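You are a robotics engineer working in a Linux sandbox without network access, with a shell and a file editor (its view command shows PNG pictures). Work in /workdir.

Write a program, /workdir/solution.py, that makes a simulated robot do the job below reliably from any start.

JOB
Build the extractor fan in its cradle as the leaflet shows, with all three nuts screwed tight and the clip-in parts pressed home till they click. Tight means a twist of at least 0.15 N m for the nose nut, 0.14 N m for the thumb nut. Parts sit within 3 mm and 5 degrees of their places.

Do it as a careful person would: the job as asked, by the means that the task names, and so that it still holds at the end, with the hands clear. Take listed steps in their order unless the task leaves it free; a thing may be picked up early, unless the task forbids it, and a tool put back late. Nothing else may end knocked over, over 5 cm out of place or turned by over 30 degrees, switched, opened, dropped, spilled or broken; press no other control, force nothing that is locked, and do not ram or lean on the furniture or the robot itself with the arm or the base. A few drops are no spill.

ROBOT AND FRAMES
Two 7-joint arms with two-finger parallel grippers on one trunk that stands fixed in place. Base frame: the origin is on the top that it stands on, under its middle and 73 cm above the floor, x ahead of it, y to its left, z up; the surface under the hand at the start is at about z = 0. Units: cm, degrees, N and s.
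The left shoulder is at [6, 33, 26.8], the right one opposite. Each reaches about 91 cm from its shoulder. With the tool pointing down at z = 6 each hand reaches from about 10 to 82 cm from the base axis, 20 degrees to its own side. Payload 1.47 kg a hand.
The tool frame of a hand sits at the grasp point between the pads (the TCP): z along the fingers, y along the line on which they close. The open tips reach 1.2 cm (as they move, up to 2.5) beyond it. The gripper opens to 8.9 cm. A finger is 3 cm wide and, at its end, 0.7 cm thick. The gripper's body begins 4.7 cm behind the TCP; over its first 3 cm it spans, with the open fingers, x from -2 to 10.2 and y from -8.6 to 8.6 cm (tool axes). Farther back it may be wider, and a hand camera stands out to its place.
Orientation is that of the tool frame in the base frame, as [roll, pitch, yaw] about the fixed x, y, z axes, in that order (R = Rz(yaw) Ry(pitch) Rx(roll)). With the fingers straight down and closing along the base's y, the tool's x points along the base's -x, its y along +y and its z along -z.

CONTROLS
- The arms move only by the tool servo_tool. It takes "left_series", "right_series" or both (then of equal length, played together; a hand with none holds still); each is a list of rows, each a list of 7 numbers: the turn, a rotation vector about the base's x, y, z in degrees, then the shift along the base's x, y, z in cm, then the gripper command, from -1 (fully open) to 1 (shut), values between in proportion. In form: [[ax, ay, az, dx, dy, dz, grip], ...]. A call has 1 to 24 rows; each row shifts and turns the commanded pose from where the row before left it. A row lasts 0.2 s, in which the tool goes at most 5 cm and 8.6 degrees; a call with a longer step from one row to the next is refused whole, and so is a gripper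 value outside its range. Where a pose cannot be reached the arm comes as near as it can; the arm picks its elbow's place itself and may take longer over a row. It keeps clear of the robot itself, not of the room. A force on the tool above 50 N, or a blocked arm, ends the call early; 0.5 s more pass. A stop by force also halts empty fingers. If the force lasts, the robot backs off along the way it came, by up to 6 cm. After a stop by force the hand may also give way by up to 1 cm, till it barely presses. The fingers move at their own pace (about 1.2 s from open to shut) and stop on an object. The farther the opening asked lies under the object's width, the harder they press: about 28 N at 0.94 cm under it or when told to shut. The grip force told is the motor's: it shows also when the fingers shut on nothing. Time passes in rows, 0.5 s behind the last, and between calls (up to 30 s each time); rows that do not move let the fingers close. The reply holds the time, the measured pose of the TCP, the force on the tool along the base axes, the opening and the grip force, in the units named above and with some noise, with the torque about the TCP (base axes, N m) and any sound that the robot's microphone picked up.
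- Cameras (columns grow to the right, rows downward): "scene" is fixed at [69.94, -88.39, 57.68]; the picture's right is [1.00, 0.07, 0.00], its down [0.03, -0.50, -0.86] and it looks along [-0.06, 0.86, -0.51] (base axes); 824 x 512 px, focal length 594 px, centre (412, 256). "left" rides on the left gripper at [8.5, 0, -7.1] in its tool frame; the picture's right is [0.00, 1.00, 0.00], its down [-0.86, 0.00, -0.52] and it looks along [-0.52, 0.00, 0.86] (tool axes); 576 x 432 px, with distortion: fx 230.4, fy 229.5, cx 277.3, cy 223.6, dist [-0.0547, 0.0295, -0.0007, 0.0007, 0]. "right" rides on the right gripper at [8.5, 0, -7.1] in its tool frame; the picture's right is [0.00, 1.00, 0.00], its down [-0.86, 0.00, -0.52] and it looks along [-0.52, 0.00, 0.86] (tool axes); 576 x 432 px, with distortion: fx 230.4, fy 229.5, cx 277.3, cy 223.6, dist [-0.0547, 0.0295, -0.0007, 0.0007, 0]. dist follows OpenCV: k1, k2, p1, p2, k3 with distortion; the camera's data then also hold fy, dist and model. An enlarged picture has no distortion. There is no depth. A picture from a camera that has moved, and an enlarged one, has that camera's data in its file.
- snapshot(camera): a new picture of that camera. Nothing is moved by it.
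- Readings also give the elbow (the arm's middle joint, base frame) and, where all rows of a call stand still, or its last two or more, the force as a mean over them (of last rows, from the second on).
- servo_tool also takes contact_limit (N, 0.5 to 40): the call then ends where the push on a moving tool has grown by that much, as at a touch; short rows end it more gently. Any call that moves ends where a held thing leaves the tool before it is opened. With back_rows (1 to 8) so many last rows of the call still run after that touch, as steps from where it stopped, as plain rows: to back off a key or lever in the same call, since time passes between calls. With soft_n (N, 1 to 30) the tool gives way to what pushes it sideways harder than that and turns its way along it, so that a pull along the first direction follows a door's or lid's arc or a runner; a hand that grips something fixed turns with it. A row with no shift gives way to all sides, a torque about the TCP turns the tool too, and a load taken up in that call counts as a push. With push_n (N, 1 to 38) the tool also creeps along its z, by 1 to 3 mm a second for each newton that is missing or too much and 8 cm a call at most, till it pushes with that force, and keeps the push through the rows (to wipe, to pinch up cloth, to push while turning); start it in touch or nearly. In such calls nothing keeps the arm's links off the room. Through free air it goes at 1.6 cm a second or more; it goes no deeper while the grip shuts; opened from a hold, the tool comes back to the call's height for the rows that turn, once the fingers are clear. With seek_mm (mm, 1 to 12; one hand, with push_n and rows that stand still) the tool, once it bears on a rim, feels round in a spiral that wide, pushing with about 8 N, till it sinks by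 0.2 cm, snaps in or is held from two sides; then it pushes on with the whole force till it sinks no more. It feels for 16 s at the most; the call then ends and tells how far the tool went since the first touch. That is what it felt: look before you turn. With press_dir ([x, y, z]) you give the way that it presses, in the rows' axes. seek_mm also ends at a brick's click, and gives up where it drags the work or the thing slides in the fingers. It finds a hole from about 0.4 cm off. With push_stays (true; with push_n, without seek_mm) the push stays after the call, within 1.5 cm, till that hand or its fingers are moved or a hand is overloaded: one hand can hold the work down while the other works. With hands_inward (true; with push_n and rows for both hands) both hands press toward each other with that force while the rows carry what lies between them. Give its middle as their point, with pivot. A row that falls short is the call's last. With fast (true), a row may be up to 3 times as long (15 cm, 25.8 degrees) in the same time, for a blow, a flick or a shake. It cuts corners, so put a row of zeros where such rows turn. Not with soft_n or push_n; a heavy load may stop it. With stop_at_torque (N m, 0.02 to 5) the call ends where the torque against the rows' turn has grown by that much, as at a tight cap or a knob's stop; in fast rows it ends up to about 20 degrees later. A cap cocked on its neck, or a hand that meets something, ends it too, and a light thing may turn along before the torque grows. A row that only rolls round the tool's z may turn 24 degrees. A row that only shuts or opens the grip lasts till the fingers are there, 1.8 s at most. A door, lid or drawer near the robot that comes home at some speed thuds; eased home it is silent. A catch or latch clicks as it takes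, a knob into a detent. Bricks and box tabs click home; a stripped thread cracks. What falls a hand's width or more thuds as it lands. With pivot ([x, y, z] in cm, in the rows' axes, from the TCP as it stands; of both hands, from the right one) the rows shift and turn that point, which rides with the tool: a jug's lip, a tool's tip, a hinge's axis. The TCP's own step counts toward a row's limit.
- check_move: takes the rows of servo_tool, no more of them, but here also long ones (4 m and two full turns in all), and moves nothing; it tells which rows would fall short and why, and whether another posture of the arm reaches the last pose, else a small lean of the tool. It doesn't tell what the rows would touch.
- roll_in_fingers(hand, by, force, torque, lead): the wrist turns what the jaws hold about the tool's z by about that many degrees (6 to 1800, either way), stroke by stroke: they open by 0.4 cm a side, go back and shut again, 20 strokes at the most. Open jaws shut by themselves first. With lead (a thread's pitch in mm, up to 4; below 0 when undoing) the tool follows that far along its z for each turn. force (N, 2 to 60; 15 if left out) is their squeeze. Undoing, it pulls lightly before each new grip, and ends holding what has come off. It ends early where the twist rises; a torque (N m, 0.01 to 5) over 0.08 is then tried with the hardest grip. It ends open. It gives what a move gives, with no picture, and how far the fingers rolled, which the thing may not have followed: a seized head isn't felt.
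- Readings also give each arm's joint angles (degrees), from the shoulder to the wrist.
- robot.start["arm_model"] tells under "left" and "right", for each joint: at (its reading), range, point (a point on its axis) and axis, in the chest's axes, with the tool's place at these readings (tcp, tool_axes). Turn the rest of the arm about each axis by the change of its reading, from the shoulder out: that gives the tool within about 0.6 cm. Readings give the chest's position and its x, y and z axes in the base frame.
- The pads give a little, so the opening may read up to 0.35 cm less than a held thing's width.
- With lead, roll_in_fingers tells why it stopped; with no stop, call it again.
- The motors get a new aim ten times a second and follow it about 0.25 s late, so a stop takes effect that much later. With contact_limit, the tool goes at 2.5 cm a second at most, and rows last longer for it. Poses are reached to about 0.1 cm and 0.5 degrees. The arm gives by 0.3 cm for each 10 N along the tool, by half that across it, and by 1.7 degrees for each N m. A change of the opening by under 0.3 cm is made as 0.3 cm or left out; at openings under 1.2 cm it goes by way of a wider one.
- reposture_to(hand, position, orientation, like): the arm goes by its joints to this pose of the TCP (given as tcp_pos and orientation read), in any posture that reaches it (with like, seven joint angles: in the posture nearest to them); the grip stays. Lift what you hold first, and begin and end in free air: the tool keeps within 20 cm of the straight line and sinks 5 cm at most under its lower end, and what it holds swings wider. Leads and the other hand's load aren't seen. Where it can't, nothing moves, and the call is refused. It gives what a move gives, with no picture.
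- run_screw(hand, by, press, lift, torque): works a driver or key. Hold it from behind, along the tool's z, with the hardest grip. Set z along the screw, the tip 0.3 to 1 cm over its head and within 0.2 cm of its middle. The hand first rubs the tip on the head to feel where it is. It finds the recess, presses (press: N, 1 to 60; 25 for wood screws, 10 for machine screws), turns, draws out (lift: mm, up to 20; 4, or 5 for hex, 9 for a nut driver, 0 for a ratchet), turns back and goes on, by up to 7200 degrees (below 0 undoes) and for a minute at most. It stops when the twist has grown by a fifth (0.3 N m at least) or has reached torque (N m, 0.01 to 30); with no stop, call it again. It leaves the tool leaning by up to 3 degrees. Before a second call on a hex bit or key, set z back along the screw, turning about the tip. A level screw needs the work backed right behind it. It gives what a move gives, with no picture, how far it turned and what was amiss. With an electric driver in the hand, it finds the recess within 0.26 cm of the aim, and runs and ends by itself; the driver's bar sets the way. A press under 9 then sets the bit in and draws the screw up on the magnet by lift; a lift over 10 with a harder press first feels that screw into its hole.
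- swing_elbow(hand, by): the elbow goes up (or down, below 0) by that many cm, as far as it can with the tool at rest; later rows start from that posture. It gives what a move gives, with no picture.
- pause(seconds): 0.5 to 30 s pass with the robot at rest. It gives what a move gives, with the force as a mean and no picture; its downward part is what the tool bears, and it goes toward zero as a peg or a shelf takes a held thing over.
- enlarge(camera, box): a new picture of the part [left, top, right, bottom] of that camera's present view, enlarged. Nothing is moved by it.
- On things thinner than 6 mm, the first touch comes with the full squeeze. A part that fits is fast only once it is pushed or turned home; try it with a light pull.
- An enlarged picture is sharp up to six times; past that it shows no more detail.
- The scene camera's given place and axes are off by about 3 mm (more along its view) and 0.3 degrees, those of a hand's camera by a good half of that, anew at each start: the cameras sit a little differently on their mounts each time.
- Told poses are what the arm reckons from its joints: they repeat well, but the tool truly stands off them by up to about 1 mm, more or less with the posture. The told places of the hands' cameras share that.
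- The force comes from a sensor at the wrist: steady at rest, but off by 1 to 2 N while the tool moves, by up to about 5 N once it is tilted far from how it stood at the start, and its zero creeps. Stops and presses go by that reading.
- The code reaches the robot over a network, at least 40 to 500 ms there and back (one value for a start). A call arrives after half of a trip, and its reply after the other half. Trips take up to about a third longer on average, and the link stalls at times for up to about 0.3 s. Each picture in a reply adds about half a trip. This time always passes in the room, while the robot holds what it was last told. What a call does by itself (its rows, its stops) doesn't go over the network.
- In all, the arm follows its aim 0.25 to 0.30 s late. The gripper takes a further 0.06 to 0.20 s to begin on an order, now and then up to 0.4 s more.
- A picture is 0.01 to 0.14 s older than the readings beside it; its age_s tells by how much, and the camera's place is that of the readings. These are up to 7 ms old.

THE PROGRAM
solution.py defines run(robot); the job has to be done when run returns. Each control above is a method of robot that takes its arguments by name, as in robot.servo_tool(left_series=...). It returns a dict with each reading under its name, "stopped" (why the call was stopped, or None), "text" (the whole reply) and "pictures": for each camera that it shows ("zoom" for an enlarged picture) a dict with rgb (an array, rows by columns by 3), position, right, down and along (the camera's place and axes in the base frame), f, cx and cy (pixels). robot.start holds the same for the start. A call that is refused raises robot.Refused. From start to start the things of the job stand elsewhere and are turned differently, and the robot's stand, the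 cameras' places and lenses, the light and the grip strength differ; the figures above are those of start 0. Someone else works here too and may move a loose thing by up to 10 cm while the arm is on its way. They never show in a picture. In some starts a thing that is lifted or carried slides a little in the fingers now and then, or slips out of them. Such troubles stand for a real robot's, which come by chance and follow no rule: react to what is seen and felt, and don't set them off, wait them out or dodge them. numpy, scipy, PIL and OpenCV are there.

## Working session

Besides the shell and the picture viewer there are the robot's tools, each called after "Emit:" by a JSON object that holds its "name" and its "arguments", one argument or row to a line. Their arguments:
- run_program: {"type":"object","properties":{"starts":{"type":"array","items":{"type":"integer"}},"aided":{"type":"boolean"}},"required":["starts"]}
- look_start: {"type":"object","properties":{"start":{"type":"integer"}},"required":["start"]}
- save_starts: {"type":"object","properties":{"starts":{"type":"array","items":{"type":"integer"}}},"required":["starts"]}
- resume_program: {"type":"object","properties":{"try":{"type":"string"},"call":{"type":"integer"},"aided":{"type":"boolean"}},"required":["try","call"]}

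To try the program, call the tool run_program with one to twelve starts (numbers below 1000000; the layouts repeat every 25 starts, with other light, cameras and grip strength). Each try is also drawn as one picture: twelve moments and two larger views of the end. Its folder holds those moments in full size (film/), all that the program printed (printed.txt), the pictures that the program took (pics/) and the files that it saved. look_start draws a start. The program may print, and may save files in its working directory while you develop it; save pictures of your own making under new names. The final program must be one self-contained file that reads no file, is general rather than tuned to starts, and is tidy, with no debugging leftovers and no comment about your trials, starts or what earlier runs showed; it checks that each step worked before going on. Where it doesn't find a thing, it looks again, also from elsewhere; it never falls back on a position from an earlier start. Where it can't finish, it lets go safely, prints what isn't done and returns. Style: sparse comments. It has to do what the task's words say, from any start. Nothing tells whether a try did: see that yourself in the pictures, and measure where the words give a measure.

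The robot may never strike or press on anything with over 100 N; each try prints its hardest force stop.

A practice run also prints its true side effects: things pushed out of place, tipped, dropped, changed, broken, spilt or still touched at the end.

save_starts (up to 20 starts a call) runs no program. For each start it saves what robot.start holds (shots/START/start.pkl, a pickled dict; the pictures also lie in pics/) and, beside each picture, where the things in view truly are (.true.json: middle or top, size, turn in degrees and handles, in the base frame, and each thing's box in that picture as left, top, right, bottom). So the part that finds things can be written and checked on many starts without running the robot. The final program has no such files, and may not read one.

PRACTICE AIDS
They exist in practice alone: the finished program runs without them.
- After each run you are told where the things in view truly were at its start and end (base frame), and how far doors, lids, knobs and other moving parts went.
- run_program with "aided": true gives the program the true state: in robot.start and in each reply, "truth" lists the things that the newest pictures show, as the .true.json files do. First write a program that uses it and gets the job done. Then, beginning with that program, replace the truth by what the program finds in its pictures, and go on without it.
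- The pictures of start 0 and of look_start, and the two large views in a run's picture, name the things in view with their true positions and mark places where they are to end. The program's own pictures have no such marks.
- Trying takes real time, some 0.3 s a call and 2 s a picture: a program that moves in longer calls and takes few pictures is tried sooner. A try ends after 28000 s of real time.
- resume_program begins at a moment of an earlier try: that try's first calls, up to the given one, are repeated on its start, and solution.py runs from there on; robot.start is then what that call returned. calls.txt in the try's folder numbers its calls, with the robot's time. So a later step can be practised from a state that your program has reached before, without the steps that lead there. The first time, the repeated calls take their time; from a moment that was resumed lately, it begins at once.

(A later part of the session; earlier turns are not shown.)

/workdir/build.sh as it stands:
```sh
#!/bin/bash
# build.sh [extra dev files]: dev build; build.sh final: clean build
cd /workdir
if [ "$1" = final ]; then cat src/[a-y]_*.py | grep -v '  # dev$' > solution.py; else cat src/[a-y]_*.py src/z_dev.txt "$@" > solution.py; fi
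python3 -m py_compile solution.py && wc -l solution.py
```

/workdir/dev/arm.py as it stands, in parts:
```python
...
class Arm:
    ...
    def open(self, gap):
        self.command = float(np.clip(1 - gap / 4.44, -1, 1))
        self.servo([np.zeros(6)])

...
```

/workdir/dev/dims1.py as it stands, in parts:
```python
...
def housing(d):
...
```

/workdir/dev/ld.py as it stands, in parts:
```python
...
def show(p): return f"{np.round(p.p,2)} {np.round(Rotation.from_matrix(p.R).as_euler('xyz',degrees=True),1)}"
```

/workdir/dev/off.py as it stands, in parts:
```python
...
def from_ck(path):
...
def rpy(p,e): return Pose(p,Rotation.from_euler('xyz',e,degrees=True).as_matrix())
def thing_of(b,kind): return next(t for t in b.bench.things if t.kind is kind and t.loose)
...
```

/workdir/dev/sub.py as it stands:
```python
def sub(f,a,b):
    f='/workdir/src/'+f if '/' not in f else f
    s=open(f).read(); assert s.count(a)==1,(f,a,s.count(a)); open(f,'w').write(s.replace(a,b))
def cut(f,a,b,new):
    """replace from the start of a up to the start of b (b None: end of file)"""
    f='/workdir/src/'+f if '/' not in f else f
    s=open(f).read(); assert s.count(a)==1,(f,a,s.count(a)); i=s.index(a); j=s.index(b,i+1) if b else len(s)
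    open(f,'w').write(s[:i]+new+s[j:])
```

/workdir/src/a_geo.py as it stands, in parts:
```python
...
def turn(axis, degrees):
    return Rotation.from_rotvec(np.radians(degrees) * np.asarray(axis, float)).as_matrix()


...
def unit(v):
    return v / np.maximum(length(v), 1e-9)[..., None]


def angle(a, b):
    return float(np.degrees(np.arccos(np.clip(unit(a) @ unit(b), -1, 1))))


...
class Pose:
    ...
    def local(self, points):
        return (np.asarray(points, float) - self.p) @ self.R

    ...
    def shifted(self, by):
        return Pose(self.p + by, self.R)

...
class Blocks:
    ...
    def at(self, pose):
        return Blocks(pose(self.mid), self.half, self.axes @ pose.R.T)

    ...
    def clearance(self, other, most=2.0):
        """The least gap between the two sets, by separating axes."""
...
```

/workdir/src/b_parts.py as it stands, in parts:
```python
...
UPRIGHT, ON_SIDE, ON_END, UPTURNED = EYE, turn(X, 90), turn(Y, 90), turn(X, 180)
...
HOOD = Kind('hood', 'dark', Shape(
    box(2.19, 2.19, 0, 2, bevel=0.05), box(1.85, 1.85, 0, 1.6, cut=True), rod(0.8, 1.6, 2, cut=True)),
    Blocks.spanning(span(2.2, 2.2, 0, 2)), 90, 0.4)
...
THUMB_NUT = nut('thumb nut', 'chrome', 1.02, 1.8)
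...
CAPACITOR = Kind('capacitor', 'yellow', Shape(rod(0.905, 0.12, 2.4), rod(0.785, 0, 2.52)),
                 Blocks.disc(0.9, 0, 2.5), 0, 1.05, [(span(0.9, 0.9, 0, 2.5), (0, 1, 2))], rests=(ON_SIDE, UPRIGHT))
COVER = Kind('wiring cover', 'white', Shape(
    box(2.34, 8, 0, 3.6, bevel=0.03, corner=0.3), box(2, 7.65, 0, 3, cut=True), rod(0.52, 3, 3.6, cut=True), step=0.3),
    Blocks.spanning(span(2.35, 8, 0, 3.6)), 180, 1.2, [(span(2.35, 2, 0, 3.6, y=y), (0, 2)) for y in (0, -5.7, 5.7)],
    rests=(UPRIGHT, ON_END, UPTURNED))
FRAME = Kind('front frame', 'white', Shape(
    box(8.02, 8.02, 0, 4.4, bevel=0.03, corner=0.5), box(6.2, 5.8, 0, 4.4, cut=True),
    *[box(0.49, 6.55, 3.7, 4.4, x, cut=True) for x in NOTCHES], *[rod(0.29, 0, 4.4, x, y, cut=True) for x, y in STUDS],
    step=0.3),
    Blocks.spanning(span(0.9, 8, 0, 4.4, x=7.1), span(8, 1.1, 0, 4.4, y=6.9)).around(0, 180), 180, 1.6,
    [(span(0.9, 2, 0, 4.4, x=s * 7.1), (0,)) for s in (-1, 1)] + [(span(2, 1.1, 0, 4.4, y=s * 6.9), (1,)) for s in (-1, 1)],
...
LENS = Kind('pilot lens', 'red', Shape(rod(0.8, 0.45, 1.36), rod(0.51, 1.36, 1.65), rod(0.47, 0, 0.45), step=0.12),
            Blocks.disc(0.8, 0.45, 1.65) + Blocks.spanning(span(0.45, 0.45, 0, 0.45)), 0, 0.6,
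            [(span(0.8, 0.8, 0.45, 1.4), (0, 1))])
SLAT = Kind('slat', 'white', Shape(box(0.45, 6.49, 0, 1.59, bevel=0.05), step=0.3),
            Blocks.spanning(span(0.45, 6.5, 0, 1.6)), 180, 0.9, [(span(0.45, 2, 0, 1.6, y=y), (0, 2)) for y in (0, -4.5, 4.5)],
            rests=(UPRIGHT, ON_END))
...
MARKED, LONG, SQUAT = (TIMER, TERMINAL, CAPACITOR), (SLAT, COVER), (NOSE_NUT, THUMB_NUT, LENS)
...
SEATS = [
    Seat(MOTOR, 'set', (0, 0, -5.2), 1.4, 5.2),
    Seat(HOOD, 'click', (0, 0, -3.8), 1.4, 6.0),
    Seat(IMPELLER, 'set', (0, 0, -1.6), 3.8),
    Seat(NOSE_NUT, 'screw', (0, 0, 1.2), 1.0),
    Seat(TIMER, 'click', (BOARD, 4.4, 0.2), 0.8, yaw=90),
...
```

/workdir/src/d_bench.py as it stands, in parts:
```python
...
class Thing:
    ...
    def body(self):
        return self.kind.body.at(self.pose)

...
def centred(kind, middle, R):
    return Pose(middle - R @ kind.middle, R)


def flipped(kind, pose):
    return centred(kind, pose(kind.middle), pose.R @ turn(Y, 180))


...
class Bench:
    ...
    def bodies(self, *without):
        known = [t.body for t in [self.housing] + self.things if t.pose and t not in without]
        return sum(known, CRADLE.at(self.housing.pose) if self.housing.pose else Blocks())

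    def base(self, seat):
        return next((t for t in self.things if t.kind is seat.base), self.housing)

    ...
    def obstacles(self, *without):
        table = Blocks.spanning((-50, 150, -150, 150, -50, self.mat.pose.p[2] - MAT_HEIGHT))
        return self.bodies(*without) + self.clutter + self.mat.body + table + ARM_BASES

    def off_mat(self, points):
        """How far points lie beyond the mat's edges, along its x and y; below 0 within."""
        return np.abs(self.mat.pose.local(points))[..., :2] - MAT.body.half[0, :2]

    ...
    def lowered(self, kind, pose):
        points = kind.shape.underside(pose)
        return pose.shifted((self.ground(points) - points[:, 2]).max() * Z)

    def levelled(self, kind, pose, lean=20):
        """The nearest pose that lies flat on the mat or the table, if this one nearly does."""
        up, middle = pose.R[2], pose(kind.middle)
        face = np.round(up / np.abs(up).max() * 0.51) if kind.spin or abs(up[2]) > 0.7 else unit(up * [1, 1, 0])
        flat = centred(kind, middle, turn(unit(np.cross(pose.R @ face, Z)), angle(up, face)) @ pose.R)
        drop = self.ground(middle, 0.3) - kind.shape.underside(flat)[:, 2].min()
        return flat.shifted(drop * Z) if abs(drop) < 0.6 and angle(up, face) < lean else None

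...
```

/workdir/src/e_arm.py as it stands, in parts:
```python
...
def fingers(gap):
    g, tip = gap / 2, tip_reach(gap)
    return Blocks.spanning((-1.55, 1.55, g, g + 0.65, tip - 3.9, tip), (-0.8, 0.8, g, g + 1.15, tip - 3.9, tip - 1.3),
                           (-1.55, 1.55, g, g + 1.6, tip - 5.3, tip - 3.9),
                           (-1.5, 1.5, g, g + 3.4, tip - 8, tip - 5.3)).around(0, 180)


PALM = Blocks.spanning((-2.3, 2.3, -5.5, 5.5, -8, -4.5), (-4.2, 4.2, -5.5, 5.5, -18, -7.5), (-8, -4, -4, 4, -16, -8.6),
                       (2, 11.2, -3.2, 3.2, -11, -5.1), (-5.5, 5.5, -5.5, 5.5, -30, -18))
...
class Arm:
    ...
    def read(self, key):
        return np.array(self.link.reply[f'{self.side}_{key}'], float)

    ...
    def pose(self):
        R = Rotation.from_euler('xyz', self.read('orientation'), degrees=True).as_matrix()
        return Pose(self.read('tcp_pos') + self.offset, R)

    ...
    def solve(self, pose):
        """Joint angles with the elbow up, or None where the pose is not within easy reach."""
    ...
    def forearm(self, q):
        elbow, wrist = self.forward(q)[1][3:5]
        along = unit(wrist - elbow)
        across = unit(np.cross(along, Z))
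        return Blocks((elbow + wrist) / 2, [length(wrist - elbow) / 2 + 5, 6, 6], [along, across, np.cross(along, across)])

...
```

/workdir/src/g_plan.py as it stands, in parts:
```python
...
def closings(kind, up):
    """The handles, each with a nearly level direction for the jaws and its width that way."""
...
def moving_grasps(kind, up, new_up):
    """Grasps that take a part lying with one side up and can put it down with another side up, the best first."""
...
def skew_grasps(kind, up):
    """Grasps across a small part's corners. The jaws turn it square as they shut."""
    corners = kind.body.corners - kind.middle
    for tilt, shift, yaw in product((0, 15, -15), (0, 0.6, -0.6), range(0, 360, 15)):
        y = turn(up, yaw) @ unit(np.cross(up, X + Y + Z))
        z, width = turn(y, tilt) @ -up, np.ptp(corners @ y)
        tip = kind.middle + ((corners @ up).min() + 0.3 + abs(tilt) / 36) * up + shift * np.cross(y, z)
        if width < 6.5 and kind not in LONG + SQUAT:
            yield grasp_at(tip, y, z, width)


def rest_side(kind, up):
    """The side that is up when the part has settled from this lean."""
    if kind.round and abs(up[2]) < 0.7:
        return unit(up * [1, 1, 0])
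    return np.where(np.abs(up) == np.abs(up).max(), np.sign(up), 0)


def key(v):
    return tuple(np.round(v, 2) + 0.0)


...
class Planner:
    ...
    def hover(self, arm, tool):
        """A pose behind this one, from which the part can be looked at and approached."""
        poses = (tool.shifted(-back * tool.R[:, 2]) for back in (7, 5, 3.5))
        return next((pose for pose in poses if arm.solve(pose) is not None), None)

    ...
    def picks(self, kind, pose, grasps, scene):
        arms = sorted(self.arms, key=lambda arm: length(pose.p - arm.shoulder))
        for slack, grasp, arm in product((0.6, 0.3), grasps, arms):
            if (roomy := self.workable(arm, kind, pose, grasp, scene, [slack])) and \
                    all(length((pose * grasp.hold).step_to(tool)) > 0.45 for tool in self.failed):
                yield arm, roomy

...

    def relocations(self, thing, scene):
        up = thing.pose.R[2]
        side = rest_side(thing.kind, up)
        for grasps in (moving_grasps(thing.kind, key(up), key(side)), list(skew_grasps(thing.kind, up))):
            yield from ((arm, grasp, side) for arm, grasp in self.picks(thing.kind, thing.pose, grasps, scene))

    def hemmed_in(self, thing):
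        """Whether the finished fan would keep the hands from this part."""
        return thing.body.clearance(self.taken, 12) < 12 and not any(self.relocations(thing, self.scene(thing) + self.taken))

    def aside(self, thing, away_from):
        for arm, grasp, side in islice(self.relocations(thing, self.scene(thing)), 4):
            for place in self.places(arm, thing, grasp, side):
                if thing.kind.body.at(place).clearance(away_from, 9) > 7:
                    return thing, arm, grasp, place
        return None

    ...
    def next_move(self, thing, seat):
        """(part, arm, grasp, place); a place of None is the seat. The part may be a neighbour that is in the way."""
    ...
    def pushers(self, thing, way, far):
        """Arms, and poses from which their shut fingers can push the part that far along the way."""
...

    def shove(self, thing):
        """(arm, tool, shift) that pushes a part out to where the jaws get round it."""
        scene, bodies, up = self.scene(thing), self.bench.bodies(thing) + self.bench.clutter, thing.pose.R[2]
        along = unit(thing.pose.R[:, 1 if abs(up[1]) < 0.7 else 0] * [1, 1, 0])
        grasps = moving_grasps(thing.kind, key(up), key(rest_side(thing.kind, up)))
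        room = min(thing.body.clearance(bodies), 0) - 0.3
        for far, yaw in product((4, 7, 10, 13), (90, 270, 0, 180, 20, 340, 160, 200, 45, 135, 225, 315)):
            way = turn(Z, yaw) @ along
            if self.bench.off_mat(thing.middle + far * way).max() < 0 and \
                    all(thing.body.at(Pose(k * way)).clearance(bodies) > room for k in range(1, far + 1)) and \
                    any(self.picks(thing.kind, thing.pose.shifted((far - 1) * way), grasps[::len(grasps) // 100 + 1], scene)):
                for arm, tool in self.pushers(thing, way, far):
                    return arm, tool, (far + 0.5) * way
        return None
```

Emit:
{"name": "run_program", "arguments": {
  "starts": [13,22,14,2],
  "aided": true
}}

```text
start 13: the program ran to its end; ended at 480 s after 305 calls; force stops 0; side effects: none; picture: runs/042_start13/film.png
truly, at the start (base frame, cm): fan motor middle [68.7, 14.7, 4.9], turned -43.0 degrees; impeller middle [36.3, 19.7, 2.4], turned -177.0 degrees; front frame middle [47.3, -29.5, 3.4], turned 90.0 degrees; motor hood middle [53.4, 11.9, 2.2], turned -30.0 degrees; nose nut middle [70.4, 8.4, 1.6], turned -86.0 degrees; terminal block middle [40.0, -16.9, 2.0], turned 111.0 degrees; capacitor middle [58.0, -18.3, 2.1], turned 141.0 degrees; timer module middle [63.1, -40.6, 1.8], turned -149.0 degrees; wiring cover middle [66.6, -29.0, 3.0], turned 68.0 degrees; pilot lens middle [68.0, -41.2, 2.0], turned 139.0 degrees; thumb nut middle [46.1, 17.5, 2.1], turned 36.0 degrees; thumb nut middle [56.6, 20.9, 2.1], turned -3.0 degrees; grille slat middle [63.7, 26.1, 1.7], turned 80.0 degrees; grille slat middle [59.0, 30.5, 1.7], turned -81.0 degrees; grille slat middle [53.3, 27.5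, 2.0], turned 90.0 degrees; grille slat middle [48.8, 27.5, 2.0], turned 90.0 degrees
truly, at the end (base frame, cm): fan motor middle [68.7, 14.7, 4.9], turned -43.0 degrees; impeller middle [36.3, 19.7, 2.4], turned -177.0 degrees; front frame middle [46.2, -41.5, 3.4], turned 0.0 degrees; motor hood middle [53.4, 11.9, 2.2], turned -30.0 degrees; nose nut middle [70.4, 8.4, 1.6], turned -86.0 degrees; terminal block middle [44.7, -12.1, 8.4], turned -90.0 degrees; capacitor middle [44.7, -7.5, 8.6], turned 79.0 degrees; timer module middle [44.7, -3.1, 8.6], turned -89.0 degrees; wiring cover middle [66.6, -29.0, 3.0], turned 68.0 degrees; pilot lens middle [68.0, -41.2, 2.0], turned 139.0 degrees; thumb nut middle [46.1, 17.5, 2.1], turned 36.0 degrees; thumb nut middle [56.6, 20.9, 2.1], turned -3.0 degrees; grille slat middle [63.7, 26.1, 1.7], turned 80.0 degrees; grille slat middle [59.0, 30.5, 1.7], turned -81.0 degrees; grille slat middle [53.3, 27.5, 2.0], turned 90.0 degrees; grille slat middle [48.8, 27.5, 2.0], turned 90.0 degrees

start 22: the program ran to its end; ended at 459 s after 290 calls; force stops 0; side effects: none; picture: runs/042_start22/film.png
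truly, at the start (base frame, cm): fan motor middle [72.2, 22.0, 4.1], turned -77.0 degrees; impeller middle [46.4, 9.8, 2.6], turned -134.0 degrees; front frame middle [47.3, -29.5, 3.4], turned 90.0 degrees; motor hood middle [58.1, 14.4, 2.2], turned -86.0 degrees; nose nut middle [70.9, -13.3, 1.5], turned 80.0 degrees; terminal block middle [34.8, -37.9, 1.1], turned 72.0 degrees; capacitor middle [55.1, -19.0, 2.1], turned 93.0 degrees; timer module middle [40.2, -42.2, 1.8], turned 83.0 degrees; wiring cover middle [65.5, -34.0, 3.0], turned -24.0 degrees; pilot lens middle [44.8, -42.5, 2.0], turned 38.0 degrees; thumb nut middle [52.6, 19.3, 2.1], turned -99.0 degrees; thumb nut middle [63.3, 17.2, 2.1], turned 90.0 degrees; grille slat middle [62.3, 27.5, 2.0], turned 90.0 degrees; grille slat middle [57.8, 27.5, 2.0], turned 90.0 degrees; grille slat middle [55.0, 28.7, 1.7], turned -86.0 degrees; grille slat middle [48.8, 27.5, 2.0], turned 90.0 degrees
truly, at the end (base frame, cm): fan motor middle [72.2, 22.0, 4.1], turned -78.0 degrees; impeller middle [46.4, 9.8, 2.6], turned -134.0 degrees; front frame middle [47.3, -29.5, 3.4], turned 90.0 degrees; motor hood middle [58.1, 14.4, 2.2], turned -86.0 degrees; nose nut middle [70.9, -13.3, 1.5], turned 80.0 degrees; terminal block middle [44.7, -12.1, 8.4], turned -90.0 degrees; capacitor middle [44.7, -7.5, 8.6], turned 110.0 degrees; timer module middle [44.7, -3.1, 8.5], turned -91.0 degrees; wiring cover middle [65.5, -34.0, 3.0], turned -24.0 degrees; pilot lens middle [44.8, -42.5, 2.0], turned 38.0 degrees; thumb nut middle [52.6, 19.3, 2.1], turned -99.0 degrees; thumb nut middle [63.3, 17.2, 2.1], turned 90.0 degrees; grille slat middle [62.3, 27.5, 2.0], turned 90.0 degrees; grille slat middle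 [57.8, 27.5, 2.0], turned 90.0 degrees; grille slat middle [55.0, 28.7, 1.7], turned -86.0 degrees; grille slat middle [48.8, 27.5, 2.0], turned 90.0 degrees

start 14: the program ran to its end; ended at 526 s after 251 calls; force stops 0; side effects: none; picture: runs/042_start14/film.png
truly, at the start (base frame, cm): fan motor middle [54.8, 8.0, 4.9], turned 90.0 degrees; impeller middle [43.8, 11.5, 2.6], turned 90.0 degrees; front frame middle [47.3, -29.5, 3.4], turned 90.0 degrees; motor hood middle [52.9, 15.8, 2.2], turned -179.0 degrees; nose nut middle [70.5, -8.7, 1.5], turned 18.0 degrees; terminal block middle [43.2, -40.7, 2.0], turned 35.0 degrees; capacitor middle [36.1, -32.5, 1.4], turned -176.0 degrees; timer module middle [59.7, -40.9, 1.8], turned 66.0 degrees; wiring cover middle [68.0, -29.1, 3.0], turned -109.0 degrees; pilot lens middle [51.0, -44.0, 2.0], turned -123.0 degrees; thumb nut middle [60.2, 12.7, 2.1], turned -43.0 degrees; thumb nut middle [63.3, 17.2, 2.1], turned 90.0 degrees; grille slat middle [62.3, 27.5, 2.0], turned 90.0 degrees; grille slat middle [57.8, 27.5, 2.0], turned 90.0 degrees; grille slat middle [53.3, 27.5, 2.0], turned 90.0 degrees; grille slat middle [48.8, 27.5, 2.0], turned 90.0 degrees
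truly, at the end (base frame, cm): fan motor middle [54.8, 8.0, 4.9], turned 90.0 degrees; impeller middle [43.8, 11.5, 2.6], turned 90.0 degrees; front frame middle [47.3, -29.5, 3.4], turned 90.0 degrees; motor hood middle [52.9, 15.8, 2.2], turned -179.0 degrees; nose nut middle [70.5, -8.7, 1.5], turned 18.0 degrees; terminal block middle [43.3, -40.7, 2.0], turned 35.0 degrees; capacitor middle [36.1, -32.5, 1.4], turned -176.0 degrees; timer module middle [44.7, -3.1, 8.6], turned -91.0 degrees; wiring cover middle [68.0, -29.1, 3.0], turned -109.0 degrees; pilot lens middle [51.0, -44.0, 2.0], turned -123.0 degrees; thumb nut middle [60.2, 12.7, 2.1], turned -43.0 degrees; thumb nut middle [63.3, 17.2, 2.1], turned 90.0 degrees; grille slat middle [62.3, 27.5, 2.0], turned 90.0 degrees; grille slat middle [57.8, 27.5, 2.0], turned 90.0 degrees; grille slat middle [53.3, 27.5, 2.0], turned 90.0 degrees; grille slat middle [48.8, 27.5, 2.0], turned 90.0 degrees
Stopped: no hand gets at the capacitor. Not fitted: capacitor, terminal block

start 2: the program ran to its end; ended at 581 s after 305 calls; force stops 0; side effects: none; picture: runs/042_start2/film.png
truly, at the start (base frame, cm): fan motor middle [72.3, 33.0, 4.1], turned 101.0 degrees; impeller middle [44.2, 9.7, 2.6], turned -160.0 degrees; front frame middle [49.5, -27.9, 3.4], turned -101.0 degrees; motor hood middle [54.8, 16.0, 2.2], turned 90.0 degrees; nose nut middle [53.4, 7.5, 2.2], turned -166.0 degrees; terminal block middle [70.1, -42.8, 1.6], turned 179.0 degrees; capacitor middle [57.9, -42.6, 2.1], turned -119.0 degrees; timer module middle [38.0, -43.7, 1.8], turned -99.0 degrees; wiring cover middle [67.6, -27.8, 3.0], turned -82.0 degrees; pilot lens middle [46.1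, -41.2, 2.0], turned 58.0 degrees; thumb nut middle [63.4, 14.7, 2.1], turned -13.0 degrees; thumb nut middle [56.7, 21.3, 2.1], turned 84.0 degrees; grille slat middle [62.3, 27.5, 2.0], turned 90.0 degrees; grille slat middle [58.8, 30.7, 1.7], turned -94.0 degrees; grille slat middle [53.3, 27.5, 2.0], turned 90.0 degrees; grille slat middle [48.8, 27.5, 2.0], turned 90.0 degrees
truly, at the end (base frame, cm): fan motor middle [72.3, 33.0, 4.1], turned 101.0 degrees; impeller middle [44.2, 9.7, 2.6], turned -160.0 degrees; front frame middle [49.5, -27.9, 3.4], turned -101.0 degrees; motor hood middle [54.8, 16.0, 2.2], turned 90.0 degrees; nose nut middle [53.4, 7.5, 2.2], turned -166.0 degrees; terminal block middle [44.7, -12.1, 8.4], turned -90.0 degrees; capacitor middle [44.7, -7.5, 8.6], turned 130.0 degrees; timer module middle [44.7, -3.1, 8.6], turned -90.0 degrees; wiring cover middle [67.6, -27.8, 3.0], turned -82.0 degrees; pilot lens middle [46.1, -41.2, 2.0], turned 58.0 degrees; thumb nut middle [63.4, 14.7, 2.1], turned -13.0 degrees; thumb nut middle [56.7, 21.3, 2.1], turned 84.0 degrees; grille slat middle [62.3, 27.5, 2.0], turned 90.0 degrees; grille slat middle [58.8, 30.7, 1.7], turned -94.0 degrees; grille slat middle [53.3, 27.5, 2.0], turned 90.0 degrees; grille slat middle [48.8, 27.5, 2.0], turned 90.0 degrees
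```

```bash
cd /workdir; sed -n '/step 5/,$p' runs/042_start14/log.txt | cut -c1-170 | head -70; for s in 13 22 2; do echo "--- $s"; grep -E "step|TROUBLE|pressing|heard|pushed 46|verify|hidden|leaning" runs/042_start$s/log.txt | cut -c1-150; done
```

```text
== step 5 capacitor call 134 t=251
  confirm capacitor 0.82 1.0 [ 35.01 -32.26   0.71] [52.6 -0.6 79.9] [-0.02  0.03  0.05]
  top -1
TROUBLE no hand gets at the capacitor
found capacitor  0.83 [ 35.01 -32.3    0.73] [53.5 -1.1 80.4]
  confirm capacitor 0.76 1.0 [ 35.01 -32.25   0.69] [53.1 -1.3 79.5] [ 0.    0.05 -0.04]
  top -1
TROUBLE no hand gets at the capacitor
found capacitor  0.83 [ 35.   -32.28   0.76] [53.7 -1.1 80.6]
  confirm capacitor 0.78 1.0 [ 34.97 -32.25   0.7 ] [53.  -1.2 79.8] [-0.03  0.03 -0.06]
  top -1
TROUBLE no hand gets at the capacitor
found capacitor  0.83 [ 35.02 -32.29   0.7 ] [53.2 -1.1 80.3]
  confirm capacitor 0.81 1.0 [ 35.01 -32.26   0.7 ] [52.8 -1.1 80.1] [-0.01  0.02 -0.  ]
  top -1
TROUBLE no hand gets at the capacitor
found capacitor  0.81 [ 35.02 -32.29   0.71] [53.6 -1.1 80.7]
  confirm capacitor 0.8 1.0 [ 35.01 -32.25   0.68] [52.9 -1.2 80.1] [-0.02  0.03 -0.03]
  top -1
TROUBLE no hand gets at the capacitor
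found capacitor  0.82 [ 35.02 -32.3    0.76] [53.1 -1.1 80.5]
  confirm capacitor 0.85 1.0 [ 35.04 -32.27   0.68] [52.7 -1.1 80.3] [ 0.01  0.03 -0.08]
  top -1
TROUBLE no hand gets at the capacitor
found capacitor  0.82 [ 35.01 -32.28   0.7 ] [53.6 -1.1 80.4]
  confirm capacitor 0.76 1.0 [ 34.99 -32.23   0.73] [53.2 -1.2 79.5] [-0.02  0.05  0.03]
  top -1
TROUBLE no hand gets at the capacitor
found capacitor  0.84 [ 35.02 -32.29   0.73] [53.2 -1.1 80.5]
  confirm capacitor 0.81 1.0 [ 35.   -32.27   0.68] [52.8 -1.1 80.2] [-0.02  0.02 -0.05]
  top -1
TROUBLE no hand gets at the capacitor
found capacitor  0.84 [ 35.02 -32.3    0.72] [53.1 -1.  80.8]
  confirm capacitor 0.78 1.0 [ 35.01 -32.25   0.72] [52.9 -1.2 80. ] [-0.02  0.06  0.  ]
  top -1
TROUBLE no hand gets at the capacitor
found capacitor  0.84 [ 35.02 -32.28   0.72] [53.3 -1.  80.6]
  confirm capacitor 0.78 1.0 [ 34.96 -32.25   0.69] [53.1 -1.2 79.9] [-0.06  0.03 -0.02]
  top -1
TROUBLE no hand gets at the capacitor
--- 13
== step 4 timer module call 43 t=77
  verify 0.8 [ 0.06  0.   -0.02] [-1.3  4.4 -1. ] TRUE [44.7, -3.1, 9.1] yaw -89.0 tilt 0
  pressing [ 0.02 -0.    0.64]
   pushed 46 [44.74 -3.15 12.74] [-2.  -1.9  8.2] [-0.07  0.03  0.01]
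   pushed 46 [44.57 -3.17 12.61] [ 0.4 -0.3 10.8] [-0.01 -0.07  0.  ]
    ['heard: snap']
   pushed 46 [44.58 -3.18 12.2 ] [ 0.8  1.6 12.5] [ 0.01 -0.02 -0.01]
  verify 0.92 [-0.    0.01 -0.04] [ 0.1  1.3 -0.5] TRUE [44.7, -3.1, 8.6] yaw -89.0 tilt 1
== step 5 capacitor call 111 t=210
  leaning 0.52 0.75 [44.83 -7.37  7.71] [ 6.8 -9.  -0.7]
  verify 0.75 [0.18 0.11 0.41] [-0.5 11.3 -0.2] TRUE [44.7, -7.5, 9.1] yaw 79.0 tilt 1
  pressing [ 0.06 -0.01  0.62]
   pushed 46 [44.69 -7.51 12.71] [-2.  -1.4  8.2] [-0.09  0.03  0.01]
   pushed 46 [44.67 -7.51 12.61] [-0.7 -1.5 12.4] [-0.07 -0.03  0.  ]
    ['heard: snap']
   pushed 46 [44.66 -7.53 12.22] [ 0.6 -0.7 12.5] [-0.06 -0.04  0.03]
  verify 0.89 [ 0.    0.   -0.04] [0.  0.8 0. ] TRUE [44.7, -7.5, 8.6] yaw 79.0 tilt 1
== step 6 terminal block call 210 t=354
TROUBLE the terminal block is not where it was
  verify 0.92 [ 0.01  0.01 -0.01] [-0.2  0.9 -0.2] TRUE [44.7, -12.1, 8.5] yaw -90.0 tilt 0
  pressing [ 0.03 -0.05  0.13]
   pushed 46 [ 44.73 -12.18  12.  ] [-2.4 -1.2  9.7] [-0.05  0.08  0.  ]
   pushed 46 [ 44.71 -12.19  11.99] [-2.4 -2.  15.5] [-0.06  0.05  0.02]
    ['heard: snap']
   pushed 46 [ 44.69 -12.24  11.92] [-2.8 -1.4 21.6] [-0.08  0.07 -0.01]
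  verify 0.92 [ 0.01  0.03 -0.09] [0.1 1.  0. ] TRUE [44.7, -12.1, 8.4] yaw -90.0 tilt 0
--- 22
== step 4 timer module call 43 t=77
  verify 0.8 [-0.01  0.01 -0.04] [-2.4 -0.2  1.2] TRUE [44.6, -3.1, 9.2] yaw -90.0 tilt 1
  pressing [0.07 0.03 0.7 ]
  verify 0.91 [-0.01 -0.04  0.15] [-1.2  2.5  0.5] TRUE [44.6, -3.1, 8.9] yaw -90.0 tilt 1
  pressing [ 0.04 -0.03  0.43]
   pushed 46 [44.73 -3.18 12.57] [-1.9 -2.   8.5] [-0.01  0.1   0.01]
   pushed 46 [44.72 -3.19 12.56] [-1.6 -1.9 14.2] [-0.06  0.12  0.  ]
    ['heard: snap']
   pushed 46 [44.66 -3.19 12.23] [-0.7 -0.5 16.2] [-0.05  0.05  0.  ]
  verify 0.9 [0.01 0.   0.  ] [-1.2  1.8  0.2] TRUE [44.7, -3.1, 8.5] yaw -90.0 tilt 1
== step 5 capacitor call 135 t=232
  leaning 0.6 0.76 [44.86 -7.4   7.73] [  2.  -10.5  30. ]
  verify 0.6 [-0.03  0.01  0.08] [ 0.3  0.8 -0. ] TRUE [44.7, -7.5, 9.1] yaw 110.0 tilt 1
  pressing [0.09 0.01 0.58]
   pushed 46 [44.73 -7.61 12.74] [-1.9 -0.5  9. ] [-0.13  0.06  0.  ]
   pushed 46 [44.68 -7.59 12.64] [-0.6 -0.9 12.9] [-0.14  0.05 -0.01]
    ['heard: snap']
   pushed 46 [44.69 -7.64 12.25] [ 0.4  1.  13.7] [-0.06  0.05 -0.01]
  verify 0.89 [-0.01  0.02 -0.03] [-0.1  0.5  0. ] TRUE [44.7, -7.5, 8.6] yaw 110.0 tilt 0
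== step 6 terminal block call 212 t=342
TROUBLE the jaws met something on their way to the terminal block
  verify 0.86 [-0.03  0.    0.02] [-1.6  1.5  0. ] TRUE [44.6, -12.1, 8.5] yaw -90.0 tilt 0
  pressing [ 0.03 -0.02  0.17]
   pushed 46 [ 44.75 -12.17  12.06] [-2.5 -1.1 10. ] [-0.17  0.1  -0.01]
   pushed 46 [ 44.73 -12.18  12.05] [-1.5 -1.3 15.7] [-0.19  0.1  -0.01]
    ['heard: snap']
   pushed 46 [ 44.68 -12.23  11.95] [-1.6 -0.3 21.3] [-0.26  0.1  -0.01]
  verify 0.89 [ 0.01  0.03 -0.06] [-0.9  1.7 -0.3] TRUE [44.7, -12.1, 8.4] yaw -90.0 tilt 0
--- 2
== step 4 timer module call 43 t=92
TROUBLE the right arm was stopped on its way
TROUBLE the timer module is not between the jaws
  verify 0.81 [ 0.02 -0.01  0.04] [-0.3  4.2  0. ] TRUE [44.7, -3.1, 9.1] yaw -90.0 tilt 0
  pressing [-0.01 -0.01  0.62]
   pushed 46 [44.77 -3.1  12.69] [-0.9 -0.4  7.3] [-0.03  0.1   0.02]
    ['heard: snap']
   pushed 46 [44.68 -3.13 12.3 ] [0.3 0.  7.8] [-0.02  0.05  0.02]
  verify 0.91 [ 0.03  0.   -0.  ] [-1.   1.3 -0.1] TRUE [44.7, -3.1, 8.6] yaw -90.0 tilt 0
== step 5 capacitor call 156 t=318
  leaning 0.56 0.76 [44.91 -7.33  7.7 ] [  1.4 -10.5  30. ]
  verify 0.76 [0.18 0.15 0.43] [ 1.4 10.4 -0.2] TRUE [44.7, -7.5, 9.1] yaw 130.0 tilt 1
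  pressing [0.04 0.07 0.6 ]
   pushed 46 [44.77 -7.43 12.75] [-1.3 -0.3  7. ] [-0.03  0.14 -0.01]
   pushed 46 [44.66 -7.46 12.54] [-2.3 -1.1 11.5] [-0.07  0.08 -0.03]
    ['heard: snap']
   pushed 46 [44.67 -7.48 12.24] [-1.9 -0.8 14.7] [-0.03  0.22 -0.02]
  verify 0.89 [-0.   -0.   -0.03] [-0.2  0.7 -0. ] TRUE [44.7, -7.5, 8.6] yaw 129.0 tilt 0
== step 6 terminal block call 218 t=428
  verify 0.92 [ 0.04 -0.02  0.08] [ 0.1  1.5 -0.7] TRUE [44.7, -12.1, 8.5] yaw -89.0 tilt 0
  pressing [0.1  0.06 0.19]
   pushed 46 [ 44.76 -12.    12.04] [-1.4 -0.8  9.3] [-0.01  0.06  0.  ]
   pushed 46 [ 44.76 -12.02  12.03] [-2.4  0.2 15.6] [ 0.02  0.08 -0.01]
   pushed 46 [ 44.73 -12.03  12.01] [-1.7 -0.7 22.8] [0.   0.11 0.  ]
    ['heard: snap']
   pushed 46 [ 44.68 -12.04  11.94] [-4.4 -1.3 30.2] [-0.09  0.16 -0.02]
  verify 0.93 [ 0.02 -0.    0.  ] [ 0.   1.3 -0.3] TRUE [44.7, -12.1, 8.4] yaw -90.0 tilt 0
```

```bash
cd /workdir && cat > /tmp/l.py <<'EOF'
exec(open('/workdir/dev/off.py').read())
for ck in ('042_start14/ck05.pkl','041_start14/ck05.pkl'):
  b=from_ck(ck); th=thing_of(b,CAPACITOR); P=b.planner
  th.pose=flipped(CAPACITOR,rpy([35.01,-32.26,0.71],[52.6,-0.6,79.9])); print(ck,show(th.pose))
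  for t in b.bench.things:
        if t is not th and t.pose and t.body.clearance(th.body,6)<6: print('   near',t.kind.name,round(t.body.clearance(th.body,6),2),show(t.pose))
  print('clutter',b.bench.clutter.clearance(th.body,12))
  up=th.pose.R[2]; side=rest_side(CAPACITOR,up); G=moving_grasps(CAPACITOR,key(up),key(side)); print(up,side,len(G))
  for P.margin in (0.25,0.05):
    for name,scene in (('all',P.scene(th)),('noframe',P.scene(th,thing_of(b,FRAME))),('table',b.bench.obstacles(*b.bench.things))):
      r=list(P.relocations(th,scene)); print(P.margin,name,len(r),[(a.side[0],round(g.width,1),g.slack,round(angle((th.pose*g.hold).R[:,2],-Z))) for a,g,s in r[:8]])
  print(P.next_move(th,SEATS[5]))
  from collections import Counter
  c=Counter()
  scene=P.scene(th,thing_of(b,FRAME))
  for g in G:
    tool=th.pose*g.hold; jaws=fingers(g.width+0.6)
    why='palm' if PALM.at(tool).clearance(scene)<0.5 else 'jawsmat' if (jaws+fingers(g.width)).at(tool).clearance(b.bench.mat.body)<=0.05 else 'jawsclutter' if jaws.at(tool).clearance(b.bench.clutter)<=0.05 else 'jaws' if (jaws+fingers(g.width)).at(tool).clearance(scene)<=0.05 else 'self' if (jaws+PALM).at(g.hold).clearance(CAPACITOR.body)<=0.05 else 'reach' if b.arms[1].solve(tool) is None else 'hover' if not P.hover(b.arms[1],tool) else 'forearm' if b.arms[1].forearm(b.arms[1].solve(tool)).clearance(scene)<=1 else 'ok'
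    c[why]+=1
  print(c)
EOF
python3 /tmp/l.py
```

```text
042_start14/ck05.pkl [ 36.96 -32.62   2.23] [ 127.4    0.6 -100.1]
   near front frame 1.64 [ 47.21 -29.53   1.2 ] [-0.  0. -0.]
clutter 4.359665499376437
[-0.01  0.79 -0.61] [-0.01  1.   -0.  ] 203
0.25 all 0 []
0.25 noframe 2 [('r', np.float64(2.0), 0.6, 15), ('r', np.float64(2.0), 0.3, 15)]
0.25 table 2 [('r', np.float64(2.0), 0.6, 15), ('r', np.float64(2.0), 0.3, 15)]
0.05 all 0 []
0.05 noframe 2 [('r', np.float64(2.0), 0.6, 15), ('r', np.float64(2.0), 0.3, 15)]
0.05 table 2 [('r', np.float64(2.0), 0.6, 15), ('r', np.float64(2.0), 0.3, 15)]
None
Counter({'palm': 131, 'reach': 72})
041_start14/ck05.pkl [ 36.96 -32.62   2.23] [ 127.4    0.6 -100.1]
   near front frame 1.64 [ 47.2  -29.52   1.22] [-0.  0.  0.]
clutter 4.357925435019354
[-0.01  0.79 -0.61] [-0.01  1.   -0.  ] 203
0.25 all 0 []
0.25 noframe 2 [('r', np.float64(2.0), 0.6, 15), ('r', np.float64(2.0), 0.3, 15)]
0.25 table 2 [('r', np.float64(2.0), 0.6, 15), ('r', np.float64(2.0), 0.3, 15)]
0.05 all 0 []
0.05 noframe 2 [('r', np.float64(2.0), 0.6, 15), ('r', np.float64(2.0), 0.3, 15)]
0.05 table 2 [('r', np.float64(2.0), 0.6, 15), ('r', np.float64(2.0), 0.3, 15)]
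(<__main__.Thing object at 0x7f522f0722a0>, <__main__.Arm object at 0x7f522fe77820>, <__main__.Grasp object at 0x7f522f04c110>, <__main__.Pose object at 0x7f522f04f7d0>)
Counter({'palm': 131, 'reach': 72})
```

```bash
cd /workdir && python3 - <<'EOF'
exec(open('/workdir/dev/off.py').read())
import glob
from collections import defaultdict
D=defaultdict(list)
for f in sorted(glob.glob('/workdir/runs/032_start*/ck00.pkl')+glob.glob('/workdir/runs/024_start*/ck00.pkl')):
    b=from_ck(f[len('/workdir/runs/'):])
    for t in b.bench.things:
        if t.pose: D[t.kind.name].append(np.r_[b.bench.housing.pose.local(t.middle)[:2], t.flat, b.bench.off_mat(t.middle).max()])
for k,v in D.items():
    v=np.array(v); print(f'{k:16s}',len(v),'x',np.round(np.percentile(v[:,0],[0,5,50,95,100]),1),'y',np.round(np.percentile(v[:,1],[0,5,50,95,100]),1),'leaning',int((v[:,2]==0).sum()),'off',int((v[:,3]>0).sum()))
EOF
cat dev/t12.py | head -40; cat dev/sub.py
```

```text
front frame      24 x [-8.3 -8.1 -8.  -6.1 -5.7] y [-27.7 -24.3 -22.  -18.7 -17.7] leaning 0 off 0
wiring cover     24 x [ 5.5  6.9  9.4 12.9 13.1] y [-32.6 -26.4 -22.  -18.3 -14.6] leaning 0 off 0
slat             120 x [-11.1 -11.   -2.    7.1   8.3] y [28.4 34.9 35.  36.7 38.8] leaning 6 off 0
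impeller         24 x [-20.  -19.8 -11.7 -11.1  -8.8] y [15.6 17.2 19.  34.3 38.4] leaning 6 off 6
hood             24 x [-5.5 -3.3 -0.6  2.8  3. ] y [19.4 20.5 23.5 24.3 24.5] leaning 0 off 0
nose nut         24 x [-1.8  3.2 13.5 15.5 15.6] y [-5.8 -2.5 17.5 33.9 38.8] leaning 9 off 9
motor            24 x [-0.5 -0.5 13.1 16.3 17.3] y [ 1.   4.2 18.2 34.6 40.4] leaning 7 off 9
thumb nut        48 x [-11.   -8.8   8.    8.1   8.2] y [19.5 19.5 23.1 26.2 28.8] leaning 1 off 0
terminal block   24 x [-21.9 -20.9 -13.1   4.7  14.8] y [-37.1 -36.8 -33.8  -9.7  -2.6] leaning 1 off 5
capacitor        24 x [-21.2 -20.6  -8.3  12.3  12.7] y [-37.  -36.1 -26.3 -10.8 -10. ] leaning 1 off 6
timer module     24 x [-26.  -17.6   6.6  14.7  14.8] y [-36.6 -36.5 -32.8 -11.8  -5.5] leaning 3 off 4
pilot lens       24 x [-30.7 -17.8   2.2  13.5  15.6] y [-36.5 -36.5 -32.6  -7.9   1.5] leaning 0 off 3
exec(open('/workdir/dev/off.py').read())
import time
b=from_ck('041_start19/ck16.pkl'); seat=SEATS[16]
t=thing_of(b,SLAT)
cases=[rpy([49.94,1.86,1.64],[179.9,90,-89.6])]+[centred(SLAT,np.array([x,y,2.0]),turn(Z,a)) for x,y,a in ((53,2.3,90),(53,4,90),(58,6,85),(52,-17.5,90),(55,-19,95),(65.5,-7,0),(40.5,-7,0),(53,5,65))]
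for pose in cases:
    t.pose=pose; t0=time.time(); print('case',t.middle.round(1),show(pose))
    for k in range(6):
        m=b.planner.next_move(t,seat)
        if not m:
            s=b.planner.shove(t)
            if not s: print('   STUCK'); break
            print('   shove',s[0].side,show(s[1]),s[2].round(1)); t.pose=t.pose.shifted(s[2]-0.5*unit(s[2])); continue
        part,arm,g,place=m
        tool=part.pose*g.hold
        print(f"   {part.kind.name} {arm.side} sl{g.slack} lean{angle(tool.R[:,2],-Z):.0f} at{g.hold.p.round(1)} -> {place and show(place)}")
        if place is None: break
        part.pose=place
    print('   ',round(time.time()-t0,1),'s')
def sub(f,a,b):
    f='/workdir/src/'+f if '/' not in f else f
    s=open(f).read(); assert s.count(a)==1,(f,a,s.count(a)); open(f,'w').write(s.replace(a,b))
def cut(f,a,b,new):
    """replace from the start of a up to the start of b (b None: end of file)"""
    f='/workdir/src/'+f if '/' not in f else f
    s=open(f).read(); assert s.count(a)==1,(f,a,s.count(a)); i=s.index(a); j=s.index(b,i+1) if b else len(s)
    open(f,'w').write(s[:i]+new+s[j:])
```

```bash
cd /workdir && cat > dev/t14.py <<'EOF'
exec(open('/workdir/dev/off.py').read())
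import glob
CK=sorted(f[len('/workdir/runs/'):] for f in glob.glob('/workdir/runs/032_start*/ck00.pkl')+glob.glob('/workdir/runs/024_start*/ck00.pkl') if 'start27' not in f)
def settle(B,kind,pose):
    ax=B.mat.pose.R[:,1]; m=pose(kind.middle)
    def at(a): return B.lowered(kind,centred(kind,m,turn(ax,a)@pose.R))
    a=0; h=lambda a: at(a)(kind.middle)[2]
    for d in (1,-1):
        while abs(a)<60 and h(a+d)<h(a)-1e-4: a+=d
    if a==0 and 0<B.off_mat(m)[0]:
        side=np.sign(B.mat.pose.local(m)[0])
        while abs(a)<60 and B.lowered(kind,at(a))(kind.body.corners)[:,2].min()>0.05: a+=side
    return at(a)
def case(seed):
    rng=np.random.default_rng(seed); b=from_ck(CK[rng.integers(len(CK))]); B=b.bench; P=b.planner
    i=rng.choice([0,2,3,4,5,6,4,5,6,9,11,1,12]); seat=SEATS[i]; kind=seat.kind
    th=thing_of(b,kind)
    while True:
        x=rng.choice([rng.uniform(-23,15),-17.8+rng.uniform(-2,0.3),13.8+rng.uniform(-.3,1.8)]) if kind not in (HOOD,THUMB_NUT,SLAT) else rng.uniform(-12,10)
        y=rng.uniform(-37,0) if kind in MARKED+(LENS,) else rng.uniform(-4,39) if kind not in (HOOD,THUMB_NUT,SLAT) else rng.uniform(17,38)
        rest=ON_SIDE if kind in MARKED else ON_END if kind is SLAT else UPRIGHT
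        pose=settle(B,kind,centred(kind,B.housing.pose([x,y,0]),turn(Z,rng.uniform(0,360))@rest))
        if kind.body.at(pose).clearance(B.bodies(th)+B.clutter)>0.8: break
    th.pose=pose; start=f'{kind.name} {show(pose)} local {x:.1f} {y:.1f}'
    for j,s in enumerate(SEATS[:i]):
        if s.kind is COVER and P.hemmed_in(th) and (m:=P.aside(th,P.taken)): th.pose=m[3]
        t=next(t for t in B.things if t.kind is s.kind and t.loose and t is not th); t.pose=B.base(s).pose*s.pose; t.loose=False
    line=''; t0=time.time()
    for k in range(8):
        m=P.next_move(th,seat)
        if m is None:
            s=P.shove(th)
            if not s: line+=' STUCK'; break
            line+=' shove'; th.pose=B.levelled(kind,B.lowered(kind,th.pose.shifted(s[2])),60) or th.pose.shifted(s[2]); continue
        t,arm,g,place=m
        line+=f" {arm.side[0]}{'' if t is th else '['+t.kind.name+']'}{angle((t.pose*g.hold).R[:,2],-Z):.0f}{'' if any(abs(g.width-w)<.02 for _,_,w in closings(t.kind,t.pose.R[2])) else 'SKEW'}"
        if place is None: break
        up=place.R[2]; side=rest_side(t.kind,up)
        t.pose=B.lowered(t.kind,centred(t.kind,place(t.kind.middle),turn(unit(np.cross(place.R@side,Z)+1e-9),angle(up,side))@place.R))
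    else: line+=' LOOP'
    return seed,start,line,time.time()-t0
if __name__=='__main__':
    from multiprocessing import Pool
    cv2.setNumThreads(1)
    seeds=eval(sys.argv[1]); n=0
    with Pool(2) as p:
        for seed,start,line,dt in p.imap(case,seeds):
            if 'STUCK' in line or 'LOOP' in line or 'shove' in line or dt>15 or len(seeds)<30: print(seed,start,'|',line,f'{dt:.0f}s',flush=True)
EOF
time python3 dev/t14.py 'range(300)'
```

```text
0 terminal block [ 43.22 -16.61   2.01] [  90.     0.  -141.6] local -12.7 -3.2 |  STUCK 9s
21 pilot lens [55.29 -8.26  1.19] [  0.    0.  152.4] local 0.0 -0.7 |  STUCK 16s
24 capacitor [ 37.46 -22.65   2.03] [128.3 -31.4 -56.5] local -18.5 -15.9 |  STUCK 2s
45 capacitor [ 37.96 -15.3    2.4 ] [139.8 -12.9 -79.4] local -18.0 -8.2 |  l0 l35 l0 l0 r35 r0 181s
55 pilot lens [ 36.1  -16.62  -0.01] [   0.     0.  -106.5] local -19.3 -9.1 |  STUCK 8s
61 capacitor [ 31.28 -40.03   0.58] [ 44.9 -14.8  75.7] local -18.2 -28.0 |  STUCK 5s
81 terminal block [ 37.21 -10.84   0.8 ] [  90.     0.  -101.8] local -19.2 -3.1 |  STUCK 8s
90 capacitor [ 37.7  -40.25   2.06] [ 123.6   10.3 -104.9] local -18.6 -32.4 |  shove r0 r35 r0 6s
92 capacitor [ 35.96 -11.56   0.91] [90.   0.  12.6] local -19.0 -5.3 |  STUCK 6s
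104 pilot lens [ 35.98 -16.63   0.  ] [  0.    0.  -95.3] local -19.3 -9.1 |  STUCK 9s
139 terminal block [ 34.75 -15.78   0.8 ] [ 90.   0. 103.] local -19.4 -8.0 |  STUCK 10s
186 capacitor [55.12 -9.23  2.1 ] [90.   0.  92.4] local 1.1 -1.7 |  STUCK 8s
203 pilot lens [ 35.68 -12.66  -0.01] [   0.     0.  -137.4] local -19.6 -5.1 |  STUCK 9s
227 timer module [ 30.49 -35.5    1.1 ] [ 82.9 -18.8  21.1] local -19.4 -24.2 |  STUCK 10s
248 terminal block [46.49 -7.7   2.  ] [ 90.   0. -35.] local -9.4 -1.1 |  STUCK 9s
multiprocessing/pool.py:125: UserWarning: Gimbal lock detected. Setting third angle to zero since it is not possible to uniquely determine all angles.
  result = (True, func(*args, **kwds))
multiprocessing/pool.py:125: UserWarning: Gimbal lock detected. Setting third angle to zero since it is not possible to uniquely determine all angles.
  result = (True, func(*args, **kwds))

real	4m4.653s
user	7m54.624s
sys	0m7.633s
```

```bash
cd /workdir && python3 - <<'EOF'
exec(open('/workdir/dev/sub.py').read())
f='g_plan.py'
sub(f,"""    for tilt, shift, yaw in product((0, 15, -15), (0, 0.6, -0.6), range(0, 360, 15)):
""","""    for depth, tilt, shift, yaw in product((1, 0.25), (0, 15, -15), (0, 0.6, -0.6), range(0, 360, 15)):
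""")
sub(f,"tip = kind.middle + ((corners @ up).min() + 0.3 + abs(tilt) / 36) * up + shift * np.cross(y, z)","tip = kind.middle + (depth * ((corners @ up).min() + abs(tilt) / 36) + 0.3) * up + shift * np.cross(y, z)")
cut(f,"    def relocations(self, thing, scene):","    def hemmed_in",'''    def relocations(self, thing, scene):
        kind, up = thing.kind, thing.pose.R[2]
        flat = rest_side(kind, up)
        for grasps, side in ((moving_grasps(kind, key(up), key(flat)), flat), (list(skew_grasps(kind, up)), up)):
            yield from ((arm, grasp, side) for arm, grasp in self.picks(kind, thing.pose, grasps, scene))

''')
cut(f,"    def shove(self, thing):",None,'''    def shove(self, thing):
        """(arm, tool, shift) that pushes a part out to where the jaws get round it."""
        bench, kind, up = self.bench, thing.kind, thing.pose.R[2]
        scene, bodies = self.scene(thing), bench.bodies(thing) + bench.clutter + bench.mat.body
        along = unit(thing.pose.R[:, 1 if abs(up[1]) < 0.7 else 0] * [1, 1, 0]) if kind in LONG else bench.mat.pose.R[:, 0]
        grasps = moving_grasps(kind, key(up), key(rest_side(kind, up))) + list(skew_grasps(kind, up))
        room, beyond = min(thing.body.clearance(bodies), 0) - 0.3, bench.off_mat(thing.middle)
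        for far, yaw in product((4, 7, 10, 13, 17), (90, 270, 0, 180, 20, 340, 160, 200, 45, 135, 225, 315)):
            way = turn(Z, yaw) @ along
            if (bench.off_mat(thing.middle + far * way) < np.maximum(beyond + 0.5, 0)).all() and \\
                    all(thing.body.at(Pose(k * way)).clearance(bodies) > room for k in range(1, far + 1)) and \\
                    any(self.picks(kind, thing.pose.shifted((far - 1) * way), grasps[::len(grasps) // 150 + 1], scene)):
                for arm, tool in self.pushers(thing, way, far):
                    return arm, tool, (far + 0.5) * way
        return None
''')
EOF
echo '{}' > dev/cfg.json; ./build.sh; sed -i 's/    if kind.body.at(pose).clearance(B.bodies(th)+B.clutter)>0.8: break/    if kind.body.at(pose).clearance(B.bodies(th)+B.clutter)>0.8 and (B.off_mat(pose.p).max()>-1 or P.taken.distance(pose(kind.middle)+5*Z).min()>2.5): break/' dev/t14.py; time python3 dev/t14.py '[0,24,45,55,61,81,90,92,104,139,203,227]' 2>&1 | grep -v -i gimbal
```

```text
1948 solution.py
0 terminal block [ 70.73 -18.22   0.81] [90.  0.  1.] local 15.5 -6.8 |  r0 r35 r0 1s
24 capacitor [ 37.46 -22.65   2.03] [128.3 -31.4 -56.5] local -18.5 -15.9 |  shove STUCK 15s
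45 capacitor [ 37.96 -15.3    2.4 ] [139.8 -12.9 -79.4] local -18.0 -8.2 |  l0 l35 l0 l0 r35 r0 182s
55 pilot lens [ 36.1  -16.62  -0.01] [   0.     0.  -106.5] local -19.3 -9.1 |  STUCK 8s
61 capacitor [ 31.28 -40.03   0.58] [ 44.9 -14.8  75.7] local -18.2 -28.0 |  STUCK 8s
81 terminal block [ 37.21 -10.84   0.8 ] [  90.     0.  -101.8] local -19.2 -3.1 |  STUCK 10s
90 capacitor [ 37.7  -40.25   2.06] [ 123.6   10.3 -104.9] local -18.6 -32.4 |  shove l5 r35 l0 11s
92 capacitor [ 35.96 -11.56   0.91] [90.   0.  12.6] local -19.0 -5.3 |  STUCK 8s
104 pilot lens [ 35.98 -16.63   0.  ] [  0.    0.  -95.3] local -19.3 -9.1 |  STUCK 9s
139 terminal block [ 34.75 -15.78   0.8 ] [ 90.   0. 103.] local -19.4 -8.0 |  STUCK 11s
203 pilot lens [ 35.68 -12.66  -0.01] [   0.     0.  -137.4] local -19.6 -5.1 |  STUCK 9s
227 timer module [ 30.49 -35.5    1.1 ] [ 82.9 -18.8  21.1] local -19.4 -24.2 |  STUCK 12s
real	3m3.031s
user	4m48.767s
sys	0m5.482s
```

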